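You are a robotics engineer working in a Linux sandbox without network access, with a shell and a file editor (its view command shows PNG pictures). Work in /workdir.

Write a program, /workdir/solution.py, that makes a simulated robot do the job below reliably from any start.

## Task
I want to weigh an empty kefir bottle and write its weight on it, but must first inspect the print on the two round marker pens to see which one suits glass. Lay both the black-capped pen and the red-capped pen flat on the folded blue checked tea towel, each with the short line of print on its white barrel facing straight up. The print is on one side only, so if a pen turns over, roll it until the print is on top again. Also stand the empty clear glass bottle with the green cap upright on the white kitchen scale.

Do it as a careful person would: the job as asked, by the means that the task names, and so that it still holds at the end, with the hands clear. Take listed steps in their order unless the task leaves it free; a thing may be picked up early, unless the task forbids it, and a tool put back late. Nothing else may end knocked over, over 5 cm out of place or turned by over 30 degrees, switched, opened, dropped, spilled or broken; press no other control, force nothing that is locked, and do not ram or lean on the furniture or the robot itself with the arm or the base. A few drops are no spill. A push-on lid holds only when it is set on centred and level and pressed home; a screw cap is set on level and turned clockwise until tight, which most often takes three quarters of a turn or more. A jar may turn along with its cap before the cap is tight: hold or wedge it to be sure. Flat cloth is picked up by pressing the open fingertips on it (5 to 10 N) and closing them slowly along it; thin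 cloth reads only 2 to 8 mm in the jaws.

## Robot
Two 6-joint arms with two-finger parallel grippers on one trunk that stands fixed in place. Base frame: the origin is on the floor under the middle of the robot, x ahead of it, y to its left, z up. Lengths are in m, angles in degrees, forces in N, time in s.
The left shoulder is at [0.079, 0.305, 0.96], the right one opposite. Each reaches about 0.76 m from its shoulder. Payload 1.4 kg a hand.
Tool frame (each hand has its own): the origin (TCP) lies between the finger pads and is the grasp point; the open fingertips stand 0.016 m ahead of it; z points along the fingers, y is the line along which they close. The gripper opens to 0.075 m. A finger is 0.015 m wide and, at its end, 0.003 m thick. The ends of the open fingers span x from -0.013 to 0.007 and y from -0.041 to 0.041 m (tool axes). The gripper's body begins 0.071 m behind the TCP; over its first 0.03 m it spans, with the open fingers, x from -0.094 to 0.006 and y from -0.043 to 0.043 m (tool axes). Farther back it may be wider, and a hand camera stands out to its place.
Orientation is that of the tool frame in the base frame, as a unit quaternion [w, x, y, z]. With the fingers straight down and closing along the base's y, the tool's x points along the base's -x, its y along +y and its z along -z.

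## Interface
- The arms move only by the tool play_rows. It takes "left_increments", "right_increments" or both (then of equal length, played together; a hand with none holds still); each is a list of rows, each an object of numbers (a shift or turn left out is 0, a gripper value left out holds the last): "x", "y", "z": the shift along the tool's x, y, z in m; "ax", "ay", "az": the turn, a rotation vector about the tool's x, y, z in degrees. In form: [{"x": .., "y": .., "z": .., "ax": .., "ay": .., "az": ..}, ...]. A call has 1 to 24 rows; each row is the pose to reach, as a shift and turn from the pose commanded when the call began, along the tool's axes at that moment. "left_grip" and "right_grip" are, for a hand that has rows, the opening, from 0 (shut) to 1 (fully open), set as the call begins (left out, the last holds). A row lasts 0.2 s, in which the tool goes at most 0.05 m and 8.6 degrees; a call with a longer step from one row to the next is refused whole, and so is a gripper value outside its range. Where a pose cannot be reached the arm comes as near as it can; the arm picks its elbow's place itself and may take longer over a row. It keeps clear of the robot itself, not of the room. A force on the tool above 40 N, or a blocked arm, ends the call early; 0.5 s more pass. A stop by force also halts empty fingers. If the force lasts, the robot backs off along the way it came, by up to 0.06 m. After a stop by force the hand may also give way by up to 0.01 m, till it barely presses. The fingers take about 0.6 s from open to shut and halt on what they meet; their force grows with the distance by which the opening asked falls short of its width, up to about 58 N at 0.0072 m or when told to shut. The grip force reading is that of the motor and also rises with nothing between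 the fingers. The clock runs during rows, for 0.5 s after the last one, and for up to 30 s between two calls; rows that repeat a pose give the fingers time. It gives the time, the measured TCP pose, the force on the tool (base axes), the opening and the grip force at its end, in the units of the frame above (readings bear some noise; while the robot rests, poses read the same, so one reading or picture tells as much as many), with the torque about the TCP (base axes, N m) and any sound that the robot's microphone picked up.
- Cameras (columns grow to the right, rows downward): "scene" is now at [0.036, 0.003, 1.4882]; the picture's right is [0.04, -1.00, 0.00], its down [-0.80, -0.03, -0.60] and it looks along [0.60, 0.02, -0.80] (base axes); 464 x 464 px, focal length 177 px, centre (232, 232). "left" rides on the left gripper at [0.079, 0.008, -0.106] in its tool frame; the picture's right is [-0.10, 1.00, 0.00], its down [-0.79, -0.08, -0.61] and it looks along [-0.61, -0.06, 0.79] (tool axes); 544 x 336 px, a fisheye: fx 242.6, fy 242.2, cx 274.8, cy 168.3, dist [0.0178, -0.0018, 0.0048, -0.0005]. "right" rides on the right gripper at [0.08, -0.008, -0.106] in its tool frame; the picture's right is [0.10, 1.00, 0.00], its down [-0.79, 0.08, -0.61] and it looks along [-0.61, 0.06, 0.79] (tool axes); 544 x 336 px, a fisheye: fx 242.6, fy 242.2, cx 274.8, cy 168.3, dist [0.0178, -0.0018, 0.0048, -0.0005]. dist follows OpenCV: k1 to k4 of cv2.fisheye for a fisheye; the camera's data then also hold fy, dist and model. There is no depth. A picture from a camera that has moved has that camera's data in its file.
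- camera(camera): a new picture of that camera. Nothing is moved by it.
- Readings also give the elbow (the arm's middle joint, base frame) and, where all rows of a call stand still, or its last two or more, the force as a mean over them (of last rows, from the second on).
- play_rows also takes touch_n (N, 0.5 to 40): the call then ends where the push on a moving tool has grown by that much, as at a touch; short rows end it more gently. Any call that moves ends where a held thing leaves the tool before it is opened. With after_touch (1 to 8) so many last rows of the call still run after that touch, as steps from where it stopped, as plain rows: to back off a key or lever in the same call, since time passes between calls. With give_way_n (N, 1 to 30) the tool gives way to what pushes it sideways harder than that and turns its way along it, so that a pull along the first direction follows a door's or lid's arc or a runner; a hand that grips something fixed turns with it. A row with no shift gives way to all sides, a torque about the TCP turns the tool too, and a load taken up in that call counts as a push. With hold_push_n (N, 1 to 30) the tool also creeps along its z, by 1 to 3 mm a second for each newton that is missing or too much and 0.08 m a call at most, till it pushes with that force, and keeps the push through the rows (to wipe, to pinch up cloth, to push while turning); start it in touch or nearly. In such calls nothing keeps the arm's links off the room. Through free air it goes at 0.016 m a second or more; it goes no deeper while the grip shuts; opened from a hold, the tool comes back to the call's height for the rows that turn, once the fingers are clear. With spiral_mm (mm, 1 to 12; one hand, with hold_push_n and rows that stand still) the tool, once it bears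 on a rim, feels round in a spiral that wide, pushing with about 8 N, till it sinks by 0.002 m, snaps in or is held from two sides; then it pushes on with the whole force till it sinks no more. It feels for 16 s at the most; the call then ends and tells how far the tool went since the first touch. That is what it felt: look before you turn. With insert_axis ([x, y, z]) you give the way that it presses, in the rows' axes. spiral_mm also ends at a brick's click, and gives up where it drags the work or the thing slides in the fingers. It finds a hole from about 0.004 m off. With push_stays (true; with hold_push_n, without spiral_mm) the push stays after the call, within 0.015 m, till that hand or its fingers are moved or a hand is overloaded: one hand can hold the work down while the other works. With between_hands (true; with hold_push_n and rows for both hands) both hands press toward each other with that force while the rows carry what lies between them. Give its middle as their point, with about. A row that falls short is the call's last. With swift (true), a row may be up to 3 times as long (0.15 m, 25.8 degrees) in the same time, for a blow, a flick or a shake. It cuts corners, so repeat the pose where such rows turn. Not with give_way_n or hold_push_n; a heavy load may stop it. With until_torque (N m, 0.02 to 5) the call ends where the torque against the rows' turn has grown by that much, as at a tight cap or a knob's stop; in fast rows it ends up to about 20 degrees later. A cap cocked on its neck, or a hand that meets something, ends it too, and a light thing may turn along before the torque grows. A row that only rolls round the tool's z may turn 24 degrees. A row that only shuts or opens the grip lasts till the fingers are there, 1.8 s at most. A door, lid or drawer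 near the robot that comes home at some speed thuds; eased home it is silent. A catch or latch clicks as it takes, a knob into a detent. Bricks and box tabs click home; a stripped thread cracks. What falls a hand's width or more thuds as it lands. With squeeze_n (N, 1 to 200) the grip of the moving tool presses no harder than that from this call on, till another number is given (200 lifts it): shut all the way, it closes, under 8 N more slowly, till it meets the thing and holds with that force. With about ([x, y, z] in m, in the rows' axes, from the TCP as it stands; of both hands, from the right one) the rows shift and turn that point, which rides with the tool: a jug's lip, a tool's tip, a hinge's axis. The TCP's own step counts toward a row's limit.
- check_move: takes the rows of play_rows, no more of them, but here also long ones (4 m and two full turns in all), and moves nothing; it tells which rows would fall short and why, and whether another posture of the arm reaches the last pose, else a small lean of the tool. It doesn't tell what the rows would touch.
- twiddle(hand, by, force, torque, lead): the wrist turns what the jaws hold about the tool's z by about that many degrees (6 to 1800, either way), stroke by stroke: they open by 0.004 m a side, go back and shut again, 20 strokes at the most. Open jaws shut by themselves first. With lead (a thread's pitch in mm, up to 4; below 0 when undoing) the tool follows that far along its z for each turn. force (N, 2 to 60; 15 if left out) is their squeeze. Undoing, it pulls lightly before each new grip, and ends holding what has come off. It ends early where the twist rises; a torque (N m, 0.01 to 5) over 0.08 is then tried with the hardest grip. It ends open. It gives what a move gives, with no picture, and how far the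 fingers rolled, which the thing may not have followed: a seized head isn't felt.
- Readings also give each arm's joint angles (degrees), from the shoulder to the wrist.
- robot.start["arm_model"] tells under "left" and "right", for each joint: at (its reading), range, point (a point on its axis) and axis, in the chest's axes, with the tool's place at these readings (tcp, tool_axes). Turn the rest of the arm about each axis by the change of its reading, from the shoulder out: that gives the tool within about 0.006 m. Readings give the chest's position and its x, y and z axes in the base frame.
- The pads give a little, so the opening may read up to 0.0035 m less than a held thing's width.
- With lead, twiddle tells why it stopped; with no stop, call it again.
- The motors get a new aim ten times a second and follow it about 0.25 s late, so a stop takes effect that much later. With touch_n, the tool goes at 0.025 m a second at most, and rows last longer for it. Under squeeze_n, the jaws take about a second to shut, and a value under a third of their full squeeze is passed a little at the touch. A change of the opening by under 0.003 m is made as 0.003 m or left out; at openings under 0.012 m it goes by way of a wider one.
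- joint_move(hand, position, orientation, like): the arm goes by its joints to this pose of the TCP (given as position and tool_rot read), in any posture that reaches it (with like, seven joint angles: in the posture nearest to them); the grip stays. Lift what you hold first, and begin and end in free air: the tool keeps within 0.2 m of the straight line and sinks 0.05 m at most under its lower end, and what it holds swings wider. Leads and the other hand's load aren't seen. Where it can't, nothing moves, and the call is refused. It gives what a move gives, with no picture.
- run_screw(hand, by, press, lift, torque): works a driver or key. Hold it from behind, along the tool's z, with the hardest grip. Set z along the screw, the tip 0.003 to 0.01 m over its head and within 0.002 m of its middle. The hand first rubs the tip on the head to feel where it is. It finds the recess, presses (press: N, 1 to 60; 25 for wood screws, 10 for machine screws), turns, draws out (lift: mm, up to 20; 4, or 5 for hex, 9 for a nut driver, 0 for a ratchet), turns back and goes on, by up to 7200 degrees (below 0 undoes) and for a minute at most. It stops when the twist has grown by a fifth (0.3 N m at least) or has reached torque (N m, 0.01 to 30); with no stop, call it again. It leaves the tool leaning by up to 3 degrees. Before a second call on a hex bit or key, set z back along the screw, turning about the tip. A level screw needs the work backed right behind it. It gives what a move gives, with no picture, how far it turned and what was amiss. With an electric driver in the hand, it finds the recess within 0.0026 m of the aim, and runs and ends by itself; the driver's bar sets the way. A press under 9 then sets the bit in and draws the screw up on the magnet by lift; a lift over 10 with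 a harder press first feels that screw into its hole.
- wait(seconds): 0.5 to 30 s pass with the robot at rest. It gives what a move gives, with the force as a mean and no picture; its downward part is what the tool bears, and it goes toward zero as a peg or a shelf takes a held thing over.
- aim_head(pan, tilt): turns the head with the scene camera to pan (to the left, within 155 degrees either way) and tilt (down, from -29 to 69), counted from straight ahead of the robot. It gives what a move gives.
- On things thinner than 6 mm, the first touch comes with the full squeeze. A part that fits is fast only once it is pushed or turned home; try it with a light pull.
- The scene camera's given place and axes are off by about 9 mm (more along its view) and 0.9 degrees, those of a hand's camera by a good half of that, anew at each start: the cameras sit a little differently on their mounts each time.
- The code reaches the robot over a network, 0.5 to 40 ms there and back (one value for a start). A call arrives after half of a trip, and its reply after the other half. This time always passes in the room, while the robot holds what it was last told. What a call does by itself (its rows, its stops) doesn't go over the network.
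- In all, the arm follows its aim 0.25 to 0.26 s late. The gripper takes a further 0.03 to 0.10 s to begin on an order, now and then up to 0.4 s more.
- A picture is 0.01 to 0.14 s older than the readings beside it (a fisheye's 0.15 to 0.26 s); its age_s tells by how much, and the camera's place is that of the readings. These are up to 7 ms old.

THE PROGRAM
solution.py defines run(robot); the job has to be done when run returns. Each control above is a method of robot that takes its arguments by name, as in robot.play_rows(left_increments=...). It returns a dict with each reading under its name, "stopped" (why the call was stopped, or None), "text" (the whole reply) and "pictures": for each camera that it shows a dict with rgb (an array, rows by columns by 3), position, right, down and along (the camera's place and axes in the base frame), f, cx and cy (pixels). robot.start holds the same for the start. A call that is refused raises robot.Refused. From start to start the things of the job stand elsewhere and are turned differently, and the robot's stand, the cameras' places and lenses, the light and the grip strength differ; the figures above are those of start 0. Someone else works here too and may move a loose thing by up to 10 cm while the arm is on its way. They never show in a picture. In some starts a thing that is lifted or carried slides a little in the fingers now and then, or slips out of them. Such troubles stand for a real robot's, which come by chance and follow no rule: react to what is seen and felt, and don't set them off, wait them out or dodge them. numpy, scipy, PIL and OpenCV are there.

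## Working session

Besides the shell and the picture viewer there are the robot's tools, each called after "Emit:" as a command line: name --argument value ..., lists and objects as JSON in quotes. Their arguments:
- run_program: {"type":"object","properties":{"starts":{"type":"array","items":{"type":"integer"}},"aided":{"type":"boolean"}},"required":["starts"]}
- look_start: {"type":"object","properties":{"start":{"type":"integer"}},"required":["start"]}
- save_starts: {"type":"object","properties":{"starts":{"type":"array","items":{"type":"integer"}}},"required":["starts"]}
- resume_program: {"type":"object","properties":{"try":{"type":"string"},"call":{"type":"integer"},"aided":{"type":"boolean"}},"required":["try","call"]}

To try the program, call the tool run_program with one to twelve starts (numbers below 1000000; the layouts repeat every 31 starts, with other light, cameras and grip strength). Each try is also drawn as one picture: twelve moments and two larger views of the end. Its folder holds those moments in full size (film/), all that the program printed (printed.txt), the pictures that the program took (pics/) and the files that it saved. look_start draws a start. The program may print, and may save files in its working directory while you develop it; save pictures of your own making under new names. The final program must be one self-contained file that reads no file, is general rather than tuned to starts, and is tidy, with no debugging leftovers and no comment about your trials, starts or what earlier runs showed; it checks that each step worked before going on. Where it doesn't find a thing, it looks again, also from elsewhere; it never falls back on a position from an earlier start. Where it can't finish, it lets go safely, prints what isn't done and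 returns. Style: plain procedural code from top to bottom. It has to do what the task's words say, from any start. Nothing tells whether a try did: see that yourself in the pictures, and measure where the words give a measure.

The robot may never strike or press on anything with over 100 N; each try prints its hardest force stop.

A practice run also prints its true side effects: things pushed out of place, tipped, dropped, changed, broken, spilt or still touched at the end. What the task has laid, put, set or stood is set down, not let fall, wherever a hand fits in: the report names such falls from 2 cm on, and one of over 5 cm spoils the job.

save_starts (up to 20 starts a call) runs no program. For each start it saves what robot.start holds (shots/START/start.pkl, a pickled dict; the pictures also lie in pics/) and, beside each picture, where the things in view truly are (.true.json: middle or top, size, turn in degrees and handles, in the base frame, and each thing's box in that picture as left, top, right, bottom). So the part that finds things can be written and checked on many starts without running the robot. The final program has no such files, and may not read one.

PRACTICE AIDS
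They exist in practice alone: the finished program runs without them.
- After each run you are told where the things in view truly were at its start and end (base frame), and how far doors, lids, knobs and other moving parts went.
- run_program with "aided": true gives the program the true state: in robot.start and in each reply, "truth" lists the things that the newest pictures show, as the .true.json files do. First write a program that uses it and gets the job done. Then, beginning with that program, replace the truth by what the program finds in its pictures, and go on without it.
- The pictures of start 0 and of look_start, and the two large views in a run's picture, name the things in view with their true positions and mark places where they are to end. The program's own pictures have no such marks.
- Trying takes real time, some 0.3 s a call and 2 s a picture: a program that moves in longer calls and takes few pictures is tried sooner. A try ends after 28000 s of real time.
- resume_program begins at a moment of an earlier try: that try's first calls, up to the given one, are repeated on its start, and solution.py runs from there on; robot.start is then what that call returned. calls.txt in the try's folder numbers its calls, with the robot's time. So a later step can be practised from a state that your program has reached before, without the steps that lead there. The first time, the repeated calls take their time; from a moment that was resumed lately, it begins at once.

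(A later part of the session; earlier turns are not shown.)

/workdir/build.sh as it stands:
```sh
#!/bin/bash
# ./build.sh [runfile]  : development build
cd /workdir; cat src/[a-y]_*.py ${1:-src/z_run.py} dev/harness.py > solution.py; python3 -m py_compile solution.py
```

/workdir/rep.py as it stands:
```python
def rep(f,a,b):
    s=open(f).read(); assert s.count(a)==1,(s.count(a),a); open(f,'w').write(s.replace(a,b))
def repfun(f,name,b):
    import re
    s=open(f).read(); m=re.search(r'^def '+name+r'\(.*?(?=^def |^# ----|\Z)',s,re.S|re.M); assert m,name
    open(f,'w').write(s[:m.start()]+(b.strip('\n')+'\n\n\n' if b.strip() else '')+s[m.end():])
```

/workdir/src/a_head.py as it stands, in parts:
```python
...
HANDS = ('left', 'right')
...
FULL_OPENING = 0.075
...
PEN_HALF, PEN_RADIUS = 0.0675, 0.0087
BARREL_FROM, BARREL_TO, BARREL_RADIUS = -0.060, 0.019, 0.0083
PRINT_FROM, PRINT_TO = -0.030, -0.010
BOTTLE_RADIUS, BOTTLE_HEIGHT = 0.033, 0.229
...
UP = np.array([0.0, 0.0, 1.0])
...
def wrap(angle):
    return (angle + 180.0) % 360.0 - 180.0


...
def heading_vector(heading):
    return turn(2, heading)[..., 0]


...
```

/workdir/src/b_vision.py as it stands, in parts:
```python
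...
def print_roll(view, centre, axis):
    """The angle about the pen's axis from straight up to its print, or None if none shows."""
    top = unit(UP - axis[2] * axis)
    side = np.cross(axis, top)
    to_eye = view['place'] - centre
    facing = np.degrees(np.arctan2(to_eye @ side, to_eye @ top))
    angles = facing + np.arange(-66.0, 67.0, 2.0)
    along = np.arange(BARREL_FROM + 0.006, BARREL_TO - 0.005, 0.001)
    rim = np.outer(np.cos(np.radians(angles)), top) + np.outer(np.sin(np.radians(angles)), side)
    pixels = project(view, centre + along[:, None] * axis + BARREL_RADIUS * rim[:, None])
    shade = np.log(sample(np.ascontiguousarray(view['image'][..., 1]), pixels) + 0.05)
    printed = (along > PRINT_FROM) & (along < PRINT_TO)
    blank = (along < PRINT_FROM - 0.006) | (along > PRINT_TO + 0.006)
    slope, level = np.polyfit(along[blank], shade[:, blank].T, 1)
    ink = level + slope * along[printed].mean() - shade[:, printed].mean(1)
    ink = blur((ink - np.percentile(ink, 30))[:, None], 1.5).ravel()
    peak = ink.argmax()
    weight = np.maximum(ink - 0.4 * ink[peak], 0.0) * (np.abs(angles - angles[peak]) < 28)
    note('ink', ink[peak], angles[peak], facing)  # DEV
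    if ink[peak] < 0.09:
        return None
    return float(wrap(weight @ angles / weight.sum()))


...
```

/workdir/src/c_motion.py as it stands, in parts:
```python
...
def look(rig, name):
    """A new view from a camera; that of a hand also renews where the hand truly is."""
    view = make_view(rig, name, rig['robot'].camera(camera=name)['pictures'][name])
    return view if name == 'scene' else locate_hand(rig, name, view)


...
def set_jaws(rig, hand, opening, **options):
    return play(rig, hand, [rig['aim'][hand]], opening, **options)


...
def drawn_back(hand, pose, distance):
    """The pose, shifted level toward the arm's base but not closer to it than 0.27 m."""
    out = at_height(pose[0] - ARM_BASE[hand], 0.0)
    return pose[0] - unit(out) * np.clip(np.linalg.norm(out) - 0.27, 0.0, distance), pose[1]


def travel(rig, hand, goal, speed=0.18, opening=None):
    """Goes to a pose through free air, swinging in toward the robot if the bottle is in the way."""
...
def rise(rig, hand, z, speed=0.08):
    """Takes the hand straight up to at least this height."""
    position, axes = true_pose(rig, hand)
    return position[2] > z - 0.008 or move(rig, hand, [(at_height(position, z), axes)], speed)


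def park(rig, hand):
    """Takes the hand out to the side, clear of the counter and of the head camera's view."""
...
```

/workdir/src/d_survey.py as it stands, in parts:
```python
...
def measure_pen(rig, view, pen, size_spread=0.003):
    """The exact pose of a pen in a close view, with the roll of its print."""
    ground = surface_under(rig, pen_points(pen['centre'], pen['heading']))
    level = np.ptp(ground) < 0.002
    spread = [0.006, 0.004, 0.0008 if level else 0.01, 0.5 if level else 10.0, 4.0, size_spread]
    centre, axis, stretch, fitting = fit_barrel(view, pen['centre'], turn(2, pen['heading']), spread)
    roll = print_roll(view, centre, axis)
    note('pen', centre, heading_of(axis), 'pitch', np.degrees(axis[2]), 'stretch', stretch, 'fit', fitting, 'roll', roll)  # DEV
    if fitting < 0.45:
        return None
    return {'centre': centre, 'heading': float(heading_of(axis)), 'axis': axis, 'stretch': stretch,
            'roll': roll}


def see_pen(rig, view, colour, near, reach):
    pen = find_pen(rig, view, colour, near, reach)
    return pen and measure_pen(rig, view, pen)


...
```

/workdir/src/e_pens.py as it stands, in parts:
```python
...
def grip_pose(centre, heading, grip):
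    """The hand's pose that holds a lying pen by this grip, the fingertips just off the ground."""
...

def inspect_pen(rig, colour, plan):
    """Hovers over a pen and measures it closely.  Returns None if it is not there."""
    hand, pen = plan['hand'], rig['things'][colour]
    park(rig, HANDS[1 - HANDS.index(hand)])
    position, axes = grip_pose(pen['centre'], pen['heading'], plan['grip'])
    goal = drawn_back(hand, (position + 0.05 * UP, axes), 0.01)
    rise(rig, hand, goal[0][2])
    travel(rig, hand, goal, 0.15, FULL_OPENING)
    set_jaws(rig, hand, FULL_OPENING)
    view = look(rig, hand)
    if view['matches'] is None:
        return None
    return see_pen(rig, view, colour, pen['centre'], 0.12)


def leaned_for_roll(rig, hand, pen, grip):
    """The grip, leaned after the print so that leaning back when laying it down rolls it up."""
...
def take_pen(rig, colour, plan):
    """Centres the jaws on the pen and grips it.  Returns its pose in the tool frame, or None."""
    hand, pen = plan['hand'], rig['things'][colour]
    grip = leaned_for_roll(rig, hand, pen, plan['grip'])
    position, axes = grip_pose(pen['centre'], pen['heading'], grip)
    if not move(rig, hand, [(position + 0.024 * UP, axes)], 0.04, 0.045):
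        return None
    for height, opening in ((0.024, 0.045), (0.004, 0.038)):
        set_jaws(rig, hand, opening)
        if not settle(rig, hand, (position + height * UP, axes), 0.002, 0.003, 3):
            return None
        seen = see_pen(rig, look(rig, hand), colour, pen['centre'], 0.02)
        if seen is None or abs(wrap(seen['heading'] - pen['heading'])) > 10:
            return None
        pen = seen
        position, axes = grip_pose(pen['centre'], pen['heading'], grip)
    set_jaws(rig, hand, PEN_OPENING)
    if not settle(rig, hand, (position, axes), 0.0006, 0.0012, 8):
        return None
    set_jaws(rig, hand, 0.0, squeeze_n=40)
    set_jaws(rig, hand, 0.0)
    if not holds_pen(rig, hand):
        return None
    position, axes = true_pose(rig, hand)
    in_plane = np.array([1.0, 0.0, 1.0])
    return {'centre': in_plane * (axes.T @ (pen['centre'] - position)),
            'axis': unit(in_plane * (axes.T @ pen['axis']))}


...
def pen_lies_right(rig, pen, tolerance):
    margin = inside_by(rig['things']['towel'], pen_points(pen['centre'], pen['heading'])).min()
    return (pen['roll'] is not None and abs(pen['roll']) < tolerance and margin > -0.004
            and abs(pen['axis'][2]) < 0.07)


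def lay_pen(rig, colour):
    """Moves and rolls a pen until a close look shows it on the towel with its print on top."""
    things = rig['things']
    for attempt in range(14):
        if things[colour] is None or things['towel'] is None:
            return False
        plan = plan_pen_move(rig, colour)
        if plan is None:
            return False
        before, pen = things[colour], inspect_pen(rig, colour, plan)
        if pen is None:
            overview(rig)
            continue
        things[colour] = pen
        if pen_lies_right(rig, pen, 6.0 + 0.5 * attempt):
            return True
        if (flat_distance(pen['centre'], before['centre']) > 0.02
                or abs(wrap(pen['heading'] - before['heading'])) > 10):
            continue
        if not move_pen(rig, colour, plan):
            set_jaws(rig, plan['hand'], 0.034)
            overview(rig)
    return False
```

View /workdir/runs/005_start0/film.png

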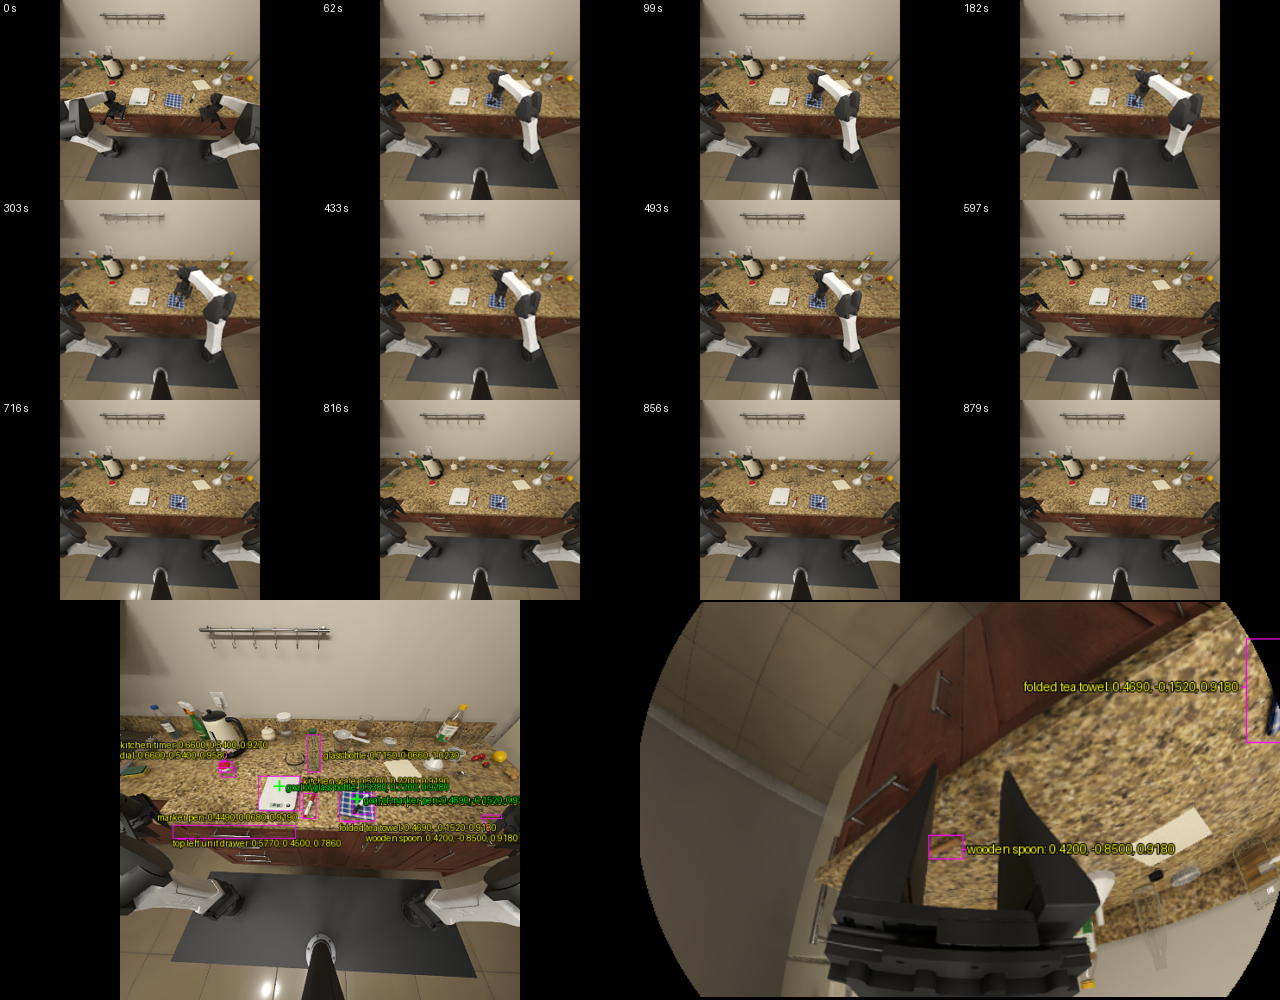

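```bash
cd /workdir && grep -v settle runs/005_start0/notes.txt | grep -E "CAM|held|laying|plan|STOP|devlook" | sed -e 's/pen\[0.449.*//' | cut -c1-170 | sed -n 30,150p; echo ....; tail -40 runs/005_start0/notes.txt | cut -c1-200; ls runs/005_start0/pics | head -30
```

```text
82 110.1 plan black cost=0.5301 hand=right grip=[180 22 0.0000 0.0000] goal=towel centre=[0.4775 -0.1341 0.9352] heading=144
86 113.0 CAM right pen[0.467, -0.126, 0.936] y144 t0 tow[0.484, -0.112, 0.918] y-100 t0 
89 116.7 CAM right pen[0.467, -0.126, 0.936] y144 t0 tow[0.484, -0.112, 0.918] y-100 t0 
92 120.2 CAM right pen[0.467, -0.126, 0.936] y144 t0 tow[0.484, -0.112, 0.918] y-100 t0 
107 134.6 CAM right pen[0.468, -0.125, 0.947] y144 t6 tow[0.482, -0.114, 0.918] y-100 t0 
108 134.6 CAM scene pen[0.468, -0.125, 0.947] y144 t6 tow[0.482, -0.114, 0.918] y-100 t0 
108 134.6 held [2.682 0.4848 12.17] [3.299 -0.0000 12.14] pitch 0.07099 0.613 fit 0.7875 roll 13.63
108 134.6 laying 13.63 0.5128 lean 8.114
112 140.3 devlook down 0.0157
113 140.3 CAM right pen[0.468, -0.125, 0.936] y144 t9 tow[0.484, -0.114, 0.918] y-99 t0 
114 141.8 devlook opened 0.0246
115 141.8 CAM right pen[0.468, -0.124, 0.936] y144 t0 tow[0.483, -0.115, 0.918] y-99 t0 
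117 145.2 plan black cost=0.5289 hand=right grip=[180 22 0.0000 0.0000] goal=towel centre=[0.4775 -0.1341 0.9352] heading=144
121 148.3 CAM right pen[0.468, -0.125, 0.936] y144 t0 tow[0.482, -0.116, 0.918] y-99 t0 
125 152.9 CAM right pen[0.468, -0.125, 0.936] y144 t0 tow[0.482, -0.116, 0.918] y-99 t0 
128 156.5 CAM right pen[0.468, -0.125, 0.936] y144 t0 tow[0.482, -0.116, 0.918] y-99 t0 
139 167.1 CAM right pen[0.467, -0.124, 0.952] y144 t4 tow[0.482, -0.117, 0.918] y-99 t0 
140 167.1 CAM scene pen[0.467, -0.124, 0.952] y144 t4 tow[0.482, -0.117, 0.918] y-99 t0 
144 170.6 CAM right pen[0.463, -0.133, 0.947] y144 t5 tow[0.482, -0.117, 0.918] y-99 t0 
145 170.6 CAM scene pen[0.463, -0.133, 0.947] y144 t5 tow[0.482, -0.117, 0.918] y-99 t0 
145 170.6 held [2.076 0.4688 12.47] [1.954 -0.0000 12.36] pitch 1.014 1.349 fit 0.7875 roll 12
145 170.6 laying 12 0.1244 lean 6.016
149 176.4 devlook down 0.0157
150 176.4 CAM right pen[0.463, -0.136, 0.936] y144 t8 tow[0.482, -0.118, 0.918] y-99 t0 
151 178.3 devlook opened 0.0249
152 178.3 CAM right pen[0.463, -0.136, 0.936] y144 t0 tow[0.482, -0.119, 0.918] y-99 t0 
154 181.8 plan black cost=0.3639 hand=right grip=[180 18 0.0000 0.0000] goal=towel centre=[0.478 -0.146 0.9352] heading=156
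157 183.7 CAM right pen[0.463, -0.137, 0.936] y144 t0 tow[0.481, -0.119, 0.918] y-99 t0 
161 188.4 CAM right pen[0.463, -0.137, 0.936] y144 t0 tow[0.481, -0.119, 0.918] y-99 t0 
164 192.0 CAM right pen[0.463, -0.137, 0.936] y144 t0 tow[0.481, -0.119, 0.918] y-99 t0 
175 202.9 CAM right pen[0.467, -0.135, 0.946] y156 t16 tow[0.479, -0.121, 0.918] y-99 t0 
176 202.9 CAM scene pen[0.467, -0.135, 0.946] y156 t16 tow[0.479, -0.121, 0.918] y-99 t0 
176 202.9 held [2.934 0.4964 12.07] [2.216 -0.0000 12.09] pitch 0.8791 1.17 fit 0.7375 roll 23.21
176 202.9 laying 23.21 0.4372 lean 17.11
180 209.8 devlook down 0.0157
181 209.8 CAM right pen[0.468, -0.137, 0.938] y156 t8 tow[0.479, -0.121, 0.918] y-99 t0 
182 211.3 devlook opened 0.0246
183 211.3 CAM right pen[0.472, -0.13, 0.935] y156 t49 tow[0.48, -0.122, 0.918] y-99 t0 
185 214.8 plan black cost=0.236 hand=right grip=[180 18 0.0000 0.0000] goal=towel centre=[0.478 -0.146 0.9352] heading=156
189 218.1 CAM right pen[0.472, -0.132, 0.934] y156 t54 tow[0.479, -0.124, 0.918] y-99 t0 
193 223.0 CAM right pen[0.472, -0.132, 0.934] y156 t54 tow[0.479, -0.124, 0.918] y-99 t0 
197 227.3 CAM right pen[0.472, -0.132, 0.934] y156 t54 tow[0.479, -0.124, 0.918] y-99 t0 
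212 241.8 CAM right pen[0.465, -0.135, 0.945] y156 t53 tow[0.479, -0.123, 0.918] y-99 t0 
213 241.8 CAM scene pen[0.465, -0.135, 0.945] y156 t53 tow[0.479, -0.123, 0.918] y-99 t0 
213 241.8 held [5.524 0.5603 13.48] [2.986 -0.0000 13.95] pitch 0.6149 1.441 fit 0.775 roll 30.71
213 241.8 laying 30.71 10.91 lean 36.22
217 248.8 devlook down 0.0157
218 248.8 CAM right pen[0.471, -0.137, 0.937] y156 t31 tow[0.48, -0.123, 0.918] y-99 t0 
219 250.2 devlook opened 0.0255
220 250.2 CAM right pen[0.471, -0.137, 0.935] y156 t40 tow[0.48, -0.124, 0.918] y-99 t0 
222 253.7 plan black cost=0.2355 hand=right grip=[180 18 0.0000 0.0000] goal=towel centre=[0.478 -0.146 0.9352] heading=156
226 257.8 CAM right pen[0.469, -0.139, 0.935] y156 t36 tow[0.478, -0.126, 0.918] y-99 t0 
230 263.0 CAM right pen[0.469, -0.139, 0.935] y156 t36 tow[0.478, -0.126, 0.918] y-99 t0 
233 266.8 CAM right pen[0.469, -0.139, 0.935] y156 t36 tow[0.478, -0.126, 0.918] y-99 t0 
248 281.1 CAM right pen[0.468, -0.138, 0.945] y156 t51 tow[0.476, -0.127, 0.918] y-100 t0 
249 281.1 CAM scene pen[0.468, -0.138, 0.945] y156 t51 tow[0.476, -0.127, 0.918] y-100 t0 
253 284.8 CAM right pen[0.46, -0.142, 0.946] y157 t52 tow[0.476, -0.127, 0.918] y-100 t0 
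254 284.8 CAM scene pen[0.46, -0.142, 0.946] y157 t52 tow[0.476, -0.127, 0.918] y-100 t0 
254 284.8 held [2.338 0.5454 13.38] [1.88 -0.0000 13.43] pitch 1.1 1.353 fit 0.7375 roll 58.97
254 284.8 laying 58.97 19.37 lean 29.58
258 293.6 devlook down 0.0157
259 293.6 CAM right pen[0.465, -0.146, 0.938] y156 t10 tow[0.478, -0.126, 0.918] y-100 t0 
260 294.9 devlook opened 0.0244
261 294.9 CAM right pen[0.465, -0.146, 0.935] y156 t21 tow[0.478, -0.127, 0.918] y-100 t0 
263 298.7 plan black cost=0.1172 hand=right grip=[180 14 0.0000 0.0000] goal=towel centre=[0.4723 -0.1552 0.9352] heading=156
267 303.8 CAM right pen[0.463, -0.149, 0.935] y156 t18 tow[0.476, -0.13, 0.918] y-100 t0 
273 311.6 CAM right pen[0.463, -0.149, 0.935] y156 t18 tow[0.476, -0.13, 0.918] y-100 t0 
276 315.7 CAM right pen[0.463, -0.149, 0.935] y156 t18 tow[0.476, -0.13, 0.918] y-100 t0 
289 328.5 CAM right pen[0.473, -0.144, 0.948] y156 t17 tow[0.476, -0.131, 0.918] y-100 t0 
290 328.5 CAM scene pen[0.473, -0.144, 0.948] y156 t17 tow[0.476, -0.131, 0.918] y-100 t0 
290 328.5 held [3.534 0.5422 13.09] [2.438 -0.0000 13.26] pitch -1.183 -0.8925 fit 0.7625 roll 24.68
290 328.5 laying 24.68 0.568 lean 14.57
294 335.5 devlook down 0.0157
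295 335.5 CAM right pen[0.462, -0.145, 0.936] y156 t9 tow[0.478, -0.131, 0.918] y-99 t0 
296 337.1 devlook opened 0.0246
297 337.1 CAM right pen[0.462, -0.146, 0.936] y156 t0 tow[0.477, -0.133, 0.918] y-98 t0 
299 340.5 plan black cost=0.1176 hand=right grip=[180 14 0.0000 0.0000] goal=towel centre=[0.4723 -0.1552 0.9352] heading=156
302 342.8 CAM right pen[0.462, -0.146, 0.936] y156 t0 tow[0.477, -0.134, 0.918] y-98 t0 
306 347.6 CAM right pen[0.462, -0.146, 0.936] y156 t0 tow[0.477, -0.134, 0.918] y-98 t0 
309 351.3 CAM right pen[0.462, -0.146, 0.936] y156 t0 tow[0.477, -0.134, 0.918] y-98 t0 
324 365.6 CAM right pen[0.461, -0.145, 0.945] y156 t21 tow[0.476, -0.136, 0.918] y-99 t0 
325 365.6 CAM scene pen[0.461, -0.145, 0.946] y156 t21 tow[0.476, -0.136, 0.918] y-99 t0 
329 369.4 CAM right pen[0.463, -0.15, 0.955] y156 t21 tow[0.476, -0.136, 0.918] y-99 t0 
330 369.4 CAM scene pen[0.463, -0.15, 0.955] y156 t21 tow[0.476, -0.136, 0.918] y-99 t0 
330 369.4 held [3.408 0.4793 11.55] [3.068 -0.0000 11.65] pitch 0.489 1.044 fit 0.75 roll 29.65
330 369.4 laying 29.65 1.926 lean 22.28
334 377.3 devlook down 0.0157
335 377.3 CAM right pen[0.465, -0.154, 0.938] y155 t7 tow[0.478, -0.134, 0.918] y-98 t0 
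336 378.8 devlook opened 0.0246
337 378.8 CAM right pen[0.47, -0.147, 0.934] y155 t54 tow[0.478, -0.135, 0.918] y-98 t0 
339 382.4 plan black cost=0.1125 hand=right grip=[180 14 0.0000 0.0000] goal=towel centre=[0.4729 -0.1634 0.9352] heading=156
343 385.9 CAM right pen[0.469, -0.15, 0.934] y155 t54 tow[0.477, -0.138, 0.918] y-98 t0 
347 391.3 CAM right pen[0.469, -0.15, 0.934] y155 t54 tow[0.477, -0.138, 0.918] y-98 t0 
351 395.6 CAM right pen[0.469, -0.15, 0.934] y155 t54 tow[0.477, -0.138, 0.918] y-98 t0 
366 410.3 CAM right pen[0.462, -0.152, 0.946] y156 t54 tow[0.477, -0.138, 0.918] y-98 t0 
367 410.3 CAM scene pen[0.462, -0.152, 0.946] y156 t54 tow[0.477, -0.138, 0.918] y-98 t0 
367 410.3 held [5.406 0.532 13.75] [3.481 -0.0000 13.83] pitch 0.2468 0.958 fit 0.8 roll 19.44
367 410.3 laying 19.44 0.631 lean 35.27
371 417.1 devlook down 0.0157
372 417.1 CAM right pen[0.466, -0.154, 0.937] y156 t34 tow[0.478, -0.137, 0.918] y-98 t0 
373 418.4 devlook opened 0.0246
374 418.4 CAM right pen[0.466, -0.154, 0.935] y156 t40 tow[0.478, -0.138, 0.918] y-98 t0 
376 422.0 plan black cost=0.112 hand=right grip=[180 14 0.0000 0.0000] goal=towel centre=[0.4729 -0.1634 0.9352] heading=156
380 426.1 CAM right pen[0.464, -0.156, 0.935] y156 t36 tow[0.476, -0.141, 0.918] y-98 t0 
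384 430.8 CAM right pen[0.464, -0.156, 0.935] y156 t36 tow[0.476, -0.141, 0.918] y-98 t0 
387 434.4 CAM right pen[0.464, -0.156, 0.935] y156 t36 tow[0.476, -0.141, 0.918] y-98 t0 
402 449.0 CAM right pen[0.463, -0.156, 0.945] y156 t55 tow[0.475, -0.142, 0.918] y-98 t0 
403 449.0 CAM scene pen[0.463, -0.156, 0.945] y156 t55 tow[0.475, -0.142, 0.918] y-98 t0 
407 452.7 CAM right pen[0.459, -0.158, 0.943] y156 t55 tow[0.475, -0.142, 0.918] y-98 t0 
408 452.7 CAM scene pen[0.459, -0.158, 0.943] y156 t55 tow[0.475, -0.142, 0.918] y-98 t0 
408 452.7 held [3.298 0.5206 12.5] [2.616 -0.0000 12.73] pitch 1.454 1.601 fit 0.775 roll 64.24
408 452.7 laying 64.24 25.63 lean 27.58
412 461.4 devlook down 0.0157
413 461.4 CAM right pen[0.465, -0.162, 0.938] y156 t14 tow[0.479, -0.14, 0.918] y-97 t0 
414 462.9 devlook opened 0.0246
415 462.9 CAM right pen[0.467, -0.161, 0.935] y156 t36 tow[0.479, -0.141, 0.918] y-97 t0 
417 466.2 plan black cost=0.2233 hand=right grip=[180 14 0.0000 0.0000] goal=towel centre=[0.4673 -0.1689 0.9352] heading=144
421 470.1 CAM right pen[0.463, -0.164, 0.935] y156 t36 tow[0.475, -0.145, 0.918] y-97 t0 
424 473.9 CAM right pen[0.463, -0.164, 0.935] y156 t36 tow[0.475, -0.145, 0.918] y-97 t0 
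427 477.6 CAM right pen[0.463, -0.164, 0.935] y156 t36 tow[0.475, -0.145, 0.918] y-97 t0 
442 492.4 CAM right pen[0.462, -0.158, 0.949] y145 t48 tow[0.474, -0.146, 0.918] y-97 t0 
....
676 856.3 spot black 0.7725 [0.4723 -0.1784] 145
676 856.3 spot red 0.889 [0.4643 0.06409] 345
676 856.3 cap [0.752 0.6165 0.91] 2.229
676 856.3 cap [0.7346 0.06346 0.91] 0.1871
676 856.3 cap [0.6959 -0.5205 0.91] 1.287
676 856.3 plan red cost=4.451 hand=left grip=[0.0000 38 0.0000 -0.042] goal=towel centre=[0.491 -0.1392 0.9352] heading=324
676 856.3 travel left [0.4081 0.0822 0.9781] gap 0.2607 detour 0.0000
679 865.4 CAM left pen[0.456, -0.166, 0.934] y145 t54 tow[0.469, -0.152, 0.918] y-98 t0 pen[0.449, 0.068, 0.919] y-14 t0 bot[0.715, 0.066, 1.023] y-92 t0
679 865.4 locate left 330 [6.237 -0.2034 0.3154] [-1.529 0.3044 1.467]
679 865.4 spot red 0.7405 [0.4779 0.06021] 346
679 865.4 ink 0.3497 9.436 -4.564
679 865.4 pen [0.4588 0.06508 0.9182] -13.99 pitch 0.09827 stretch 1 fit 1 roll 8.671
681 868.6   settle -0.5977 [0.212 -0.3304 -4.96] [-0.4837 0.2194 0.2376]
682 869.7   settle 0.5313 [-0.188 0.5696 0.3403] [-0.03829 0.2646 0.08848]
683 869.7 CAM left pen[0.456, -0.166, 0.934] y145 t54 tow[0.469, -0.152, 0.918] y-98 t0 pen[0.449, 0.068, 0.919] y-14 t0 bot[0.715, 0.066, 1.023] y-92 t0
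683 869.7 locate left 182 [7.19 -0.3931 0.2415] [-1.471 0.5032 1.59]
683 869.7 spot red 0.7296 [0.4396 0.07123] 167
683 869.7 ink 0.3264 -4.212 -2.212
683 869.7 pen [0.4199 0.07478 0.9181] 166.2 pitch 0.2565 stretch 1 fit 0.9875 roll -7.697
685 872.5 travel left [0.2464 0.5222 1.05] gap 0.2664 detour 0.0000
687 876.5 CAM scene pen[0.456, -0.166, 0.934] y145 t54 tow[0.469, -0.152, 0.918] y-98 t0 pen[0.449, 0.068, 0.919] y-14 t0 bot[0.715, 0.066, 1.023] y-92 t0
687 876.5 slab towel 0.8887 [0.4775 -0.1578] 82
687 876.5 slab scale 0.9411 [0.532 0.22] 0.0000
687 876.5 spot black 0.8083 [0.4832 -0.1838] 144
687 876.5 spot black 0.777 [0.4723 -0.1784] 145
687 876.5 spot red 0.8881 [0.4643 0.06409] 345
687 876.5 cap [0.7519 0.6163 0.91] 2.228
687 876.5 cap [0.7341 0.0632 0.91] 0.188
687 876.5 cap [0.6966 -0.5205 0.91] 1.289
687 876.5 cap [0.435 0.689 0.91] 3.152
688 876.5 CAM scene pen[0.456, -0.166, 0.934] y145 t54 tow[0.469, -0.152, 0.918] y-98 t0 pen[0.449, 0.068, 0.919] y-14 t0 bot[0.715, 0.066, 1.023] y-92 t0
688 876.5 slab towel 0.889 [0.4775 -0.1578] 82
688 876.5 slab scale 0.9407 [0.532 0.22] 0.0000
688 876.5 spot black 0.8024 [0.4832 -0.1838] 144
688 876.5 spot black 0.7693 [0.4723 -0.1784] 145
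688 876.5 spot red 0.8938 [0.4643 0.06409] 345
688 876.5 cap [0.7518 0.6161 0.91] 2.293
688 876.5 cap [0.7346 0.06346 0.91] 0.1861
688 876.5 cap [0.6961 -0.5204 0.91] 1.288
688 876.5 cpu 154.6
000_left.json
000_left.png
000_right.json
000_right.png
000_scene.json
000_scene.png
006_scene.json
006_scene.png
007_scene.json
007_scene.png
011_left.json
011_left.png
016_right.json
016_right.png
019_scene.json
019_scene.png
023_right.json
023_right.png
028_right.json
028_right.png
031_right.json
031_right.png
046_right.json
046_right.png
047_scene.json
047_scene.png
052_right.json
052_right.png
055_right.json
055_right.png
```

```bash
cd /workdir && python3 -c "
import cv2,numpy as np
ims=[]
for n in ['028_right','031_right','046_right','052_right']:
    a=cv2.imread(f'runs/005_start0/pics/{n}.png');ims.append(cv2.resize(a[60:290,190:360],None,fx=3,fy=3,interpolation=cv2.INTER_CUBIC))
cv2.imwrite('v/a1.png',np.hstack(ims))
"
```

```text
(no output)
```

View /workdir/v/a1.png

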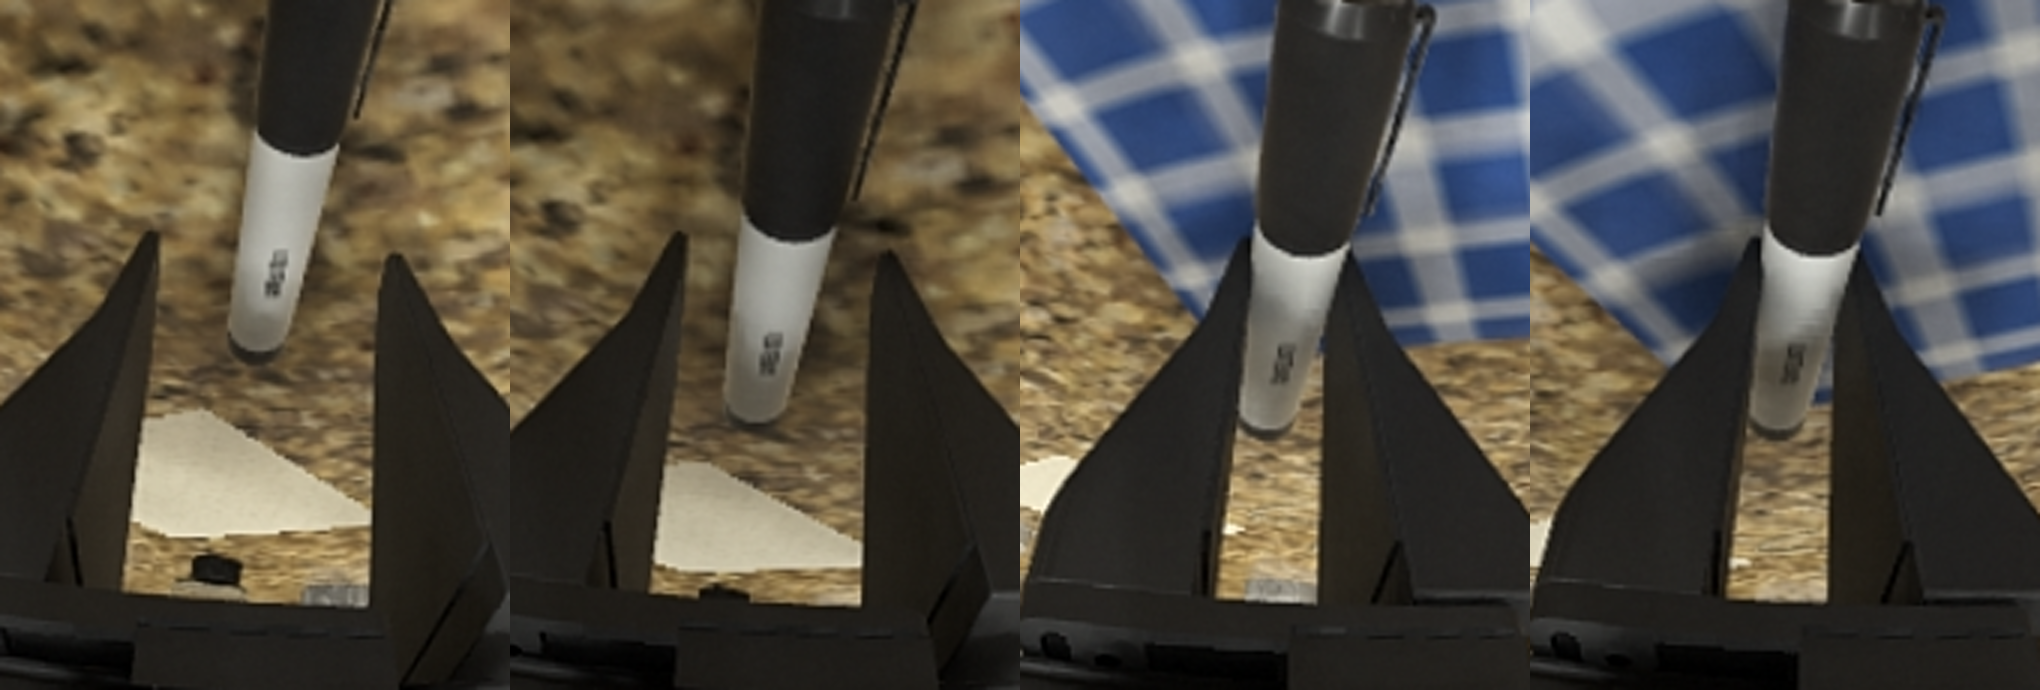

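```bash
cd /workdir && grep -E " ink " runs/005_start0/notes.txt | awk '{printf "%s:%s@%s(f%s) ", $1,$4,$5,$6}' | cut -c1-3000; echo; ls runs/005_start0/pics | tail -8; python3 -c "
import cv2,numpy as np,glob
f=sorted(glob.glob('runs/005_start0/pics/*left.png'))[-2:]+sorted(glob.glob('runs/005_start0/pics/*scene.png'))[-1:]
a=[cv2.imread(x) for x in f]
cv2.imwrite('v/a1.png',np.hstack([np.vstack(a[:2]),cv2.resize(a[2][100:340,0:464],None,fx=2.8,fy=2.8)]))
"
```

```text
14:0.4064@10.41(f-21.59) 14:0.3961@5.865(f-28.13) 18:0.411@14.71(f-7.286) 22:0.3973@11.04(f-2.959) 25:0.3865@11.96(f-2.036) 38:0.3815@12.29(f-1.715) 50:0.3973@13.81(f-10.19) 54:0.4583@3.958(f-2.042) 57:0.3847@2.825(f-1.175) 73:0.4025@18.89(f-1.11) 86:0.4081@14.84(f-9.156) 89:0.4218@5.459(f-2.541) 92:0.3863@2.797(f-1.203) 108:0.382@18.99(f-1.011) 121:0.4095@15.2(f-8.8) 125:0.4651@4.808(f-1.192) 128:0.3755@2.253(f-1.747) 145:0.3796@17.12(f-0.8815) 157:0.4143@12.61(f-7.389) 161:0.4408@4.625(f-1.375) 164:0.4026@3.541(f-0.4589) 176:0.4549@25.66(f-0.3381) 189:0.06894@-58.96(f-10.96) 193:0.05271@-85.58(f-19.58) 197:0.09679@-12.92(f-22.92) 213:0.2464@43.44(f-22.56) 226:0.2681@46.72(f-7.281) 230:0.3755@49.49(f3.49) 233:0.2925@46.28(f4.279) 254:0.2492@56.13(f4.132) 267:0.352@29.28(f-6.725) 273:0.3932@33.78(f9.777) 276:0.3283@34.53(f6.529) 290:0.3832@28.61(f4.612) 302:0.3893@14.48(f-7.517) 306:0.368@12.9(f-1.105) 309:0.3818@13.54(f-0.4619) 330:0.3994@33.73(f-0.2745) 343:0.04276@55.1(f-10.9) 347:0.1285@47.19(f-18.81) 351:0.1213@27.03(f-22.97) 367:0.3325@19.68(f-22.32) 380:0.3067@47.06(f-6.936) 384:0.4404@48.85(f2.853) 387:0.3449@50.56(f4.562) 408:0.3796@71.46(f5.463) 421:0.3098@46.9(f-7.104) 424:0.439@48(f2.002) 427:0.4281@51.96(f3.96) 443:0.3356@51.21(f3.214) 456:0.4078@28.32(f-7.676) 462:0.3965@32.88(f4.882) 466:0.3818@33.73(f3.731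) 480:0.4344@41.1(f3.103) 493:0.01602@54.74(f-11.26) 497:0.09677@-85.57(f-19.57) 501:0.09538@-88.74(f-22.74) 522:0.1684@28.96(f-21.04) 537:0.3625@6.517(f-5.483) 540:0.3136@-5.15(f-1.15) 547:0.3696@8.966(f-5.034) 551:0.3368@-10.5(f-2.504) 558:0.3361@8.609(f-5.391) 562:0.3195@-9.811(f-1.811) 569:0.3554@4.547(f-5.453) 573:0.3223@-4.19(f-2.19) 580:0.3476@5.446(f-4.554) 584:0.2807@-5.536(f-1.536) 591:0.3615@7.167(f-4.833) 595:0.3145@-5.603(f-1.603) 602:0.3595@5.126(f-4.874) 606:0.3119@-3.762(f-1.762) 613:0.3388@6.851(f-5.149) 617:0.3278@-5.718(f-1.718) 624:0.3515@6.827(f-5.173) 628:0.3213@-2.954(f-2.954) 635:0.3554@5.295(f-4.705) 639:0.2908@-12.25(f-2.253) 646:0.3537@7.656(f-4.344) 650:0.3466@-4.379(f-2.379) 657:0.3596@4.829(f-5.171) 661:0.3584@-4.669(f-2.669) 668:0.3488@11.13(f-4.874) 672:0.3187@-4.187(f-2.187) 679:0.3497@9.436(f-4.564) 683:0.3264@-4.212(f-2.212) 

718_left.json
718_left.png
722_left.json
722_left.png
726_scene.json
726_scene.png
727_scene.json
727_scene.png
```

View /workdir/v/a1.png

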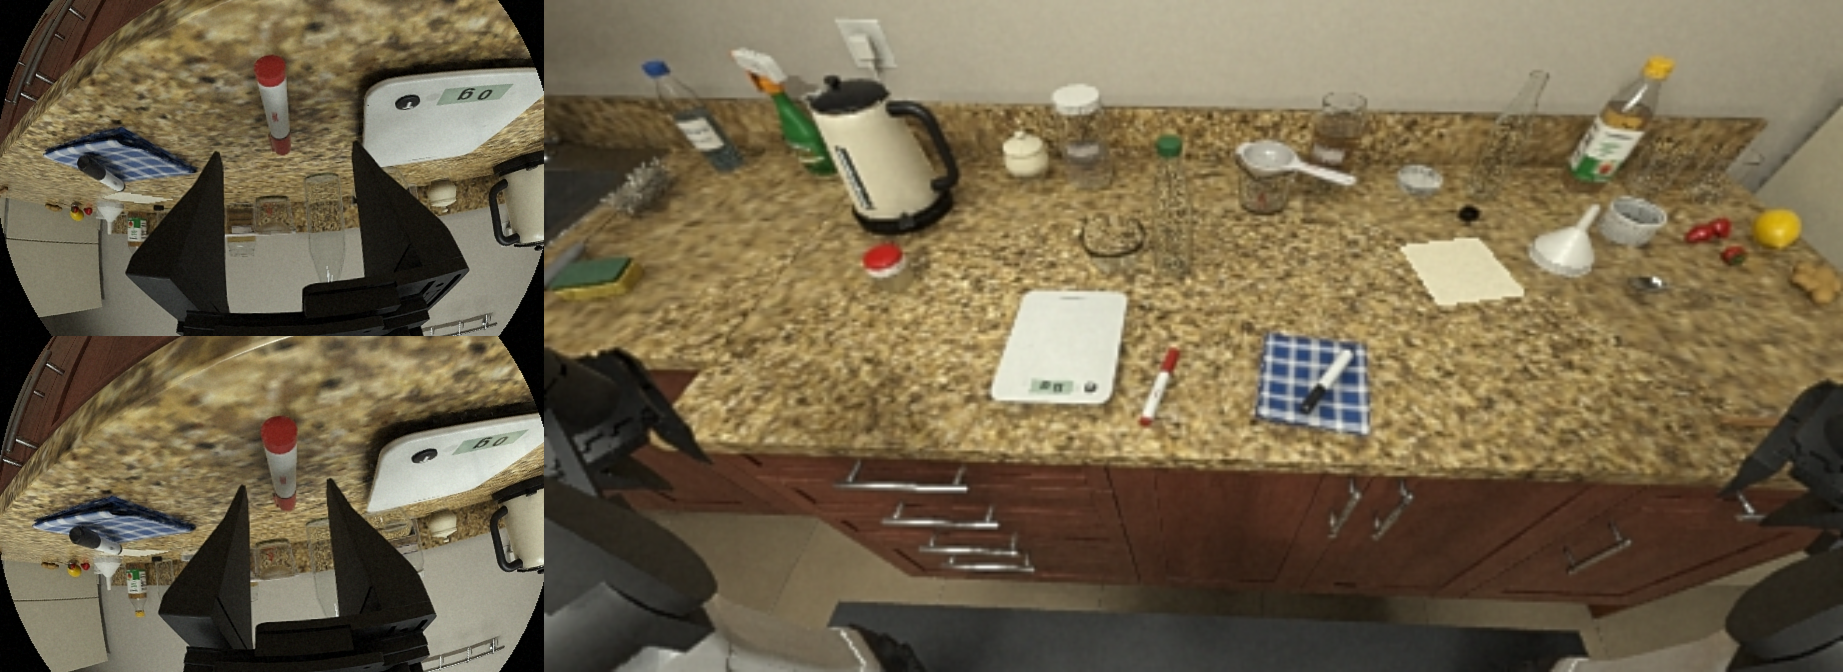

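```bash
cd /workdir && cat > /tmp/e1.py <<'EOF'
from rep import *
rep('src/a_head.py',"BARREL_FROM, BARREL_TO, BARREL_RADIUS = -0.060, 0.019, 0.0083\nPRINT_FROM, PRINT_TO = -0.030, -0.010",
"BARREL_FROM, BARREL_TO, BARREL_RADIUS = -0.0586, 0.0185, 0.0081\nPRINT_FROM, PRINT_TO, INK_OFFSET = -0.029, -0.010, 8.7")
rep('src/b_vision.py',"    if ink[peak] < 0.09:\n        return None\n    return float(wrap(weight @ angles / weight.sum()))",
"    if ink[peak] < 0.15:\n        return None\n    return float(wrap(weight @ angles / weight.sum() - INK_OFFSET))")
repfun('src/e_pens.py','inspect_pen','''
def inspect_pen(rig, colour, plan):
    """Hovers over a pen, a little to its clip's side, and measures it.  None if it is not there."""
    hand, pen = plan['hand'], rig['things'][colour]
    park(rig, HANDS[1 - HANDS.index(hand)])
    position, axes = grip_pose(pen['centre'], pen['heading'], plan['grip'] * [1, 1, 0, 1])
    position = position + 0.05 * UP + 0.025 * heading_vector(pen['heading'] - 90)
    goal = drawn_back(hand, (position, axes), 0.01)
    rise(rig, hand, goal[0][2])
    travel(rig, hand, goal, 0.15, FULL_OPENING)
    set_jaws(rig, hand, FULL_OPENING)
    view = look(rig, hand)
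    if view['matches'] is None:
        return None
    return see_pen(rig, view, colour, pen['centre'], 0.12)
''')
rep('src/e_pens.py',"""        seen = see_pen(rig, look(rig, hand), colour, pen['centre'], 0.02)
        if seen is None or abs(wrap(seen['heading'] - pen['heading'])) > 10:
            return None
        pen = seen
""","""        pen = measure_pen(rig, look(rig, hand), pen)
        if pen is None or pen['fitting'] < 0.8:
            return None
""")
rep('src/d_survey.py',"            'roll': roll}","            'fitting': fitting, 'roll': roll}")
rep('src/e_pens.py',"pen_lies_right(rig, pen, 6.0 + 0.5 * attempt)","pen_lies_right(rig, pen, 9.0)")
rep('src/e_pens.py',"for attempt in range(14):","for attempt in range(8):")
EOF
python3 /tmp/e1.py 2>&1 || (cd /workdir && PYTHONPATH=/workdir python3 /tmp/e1.py); ./build.sh
```

```text
(no output)
```

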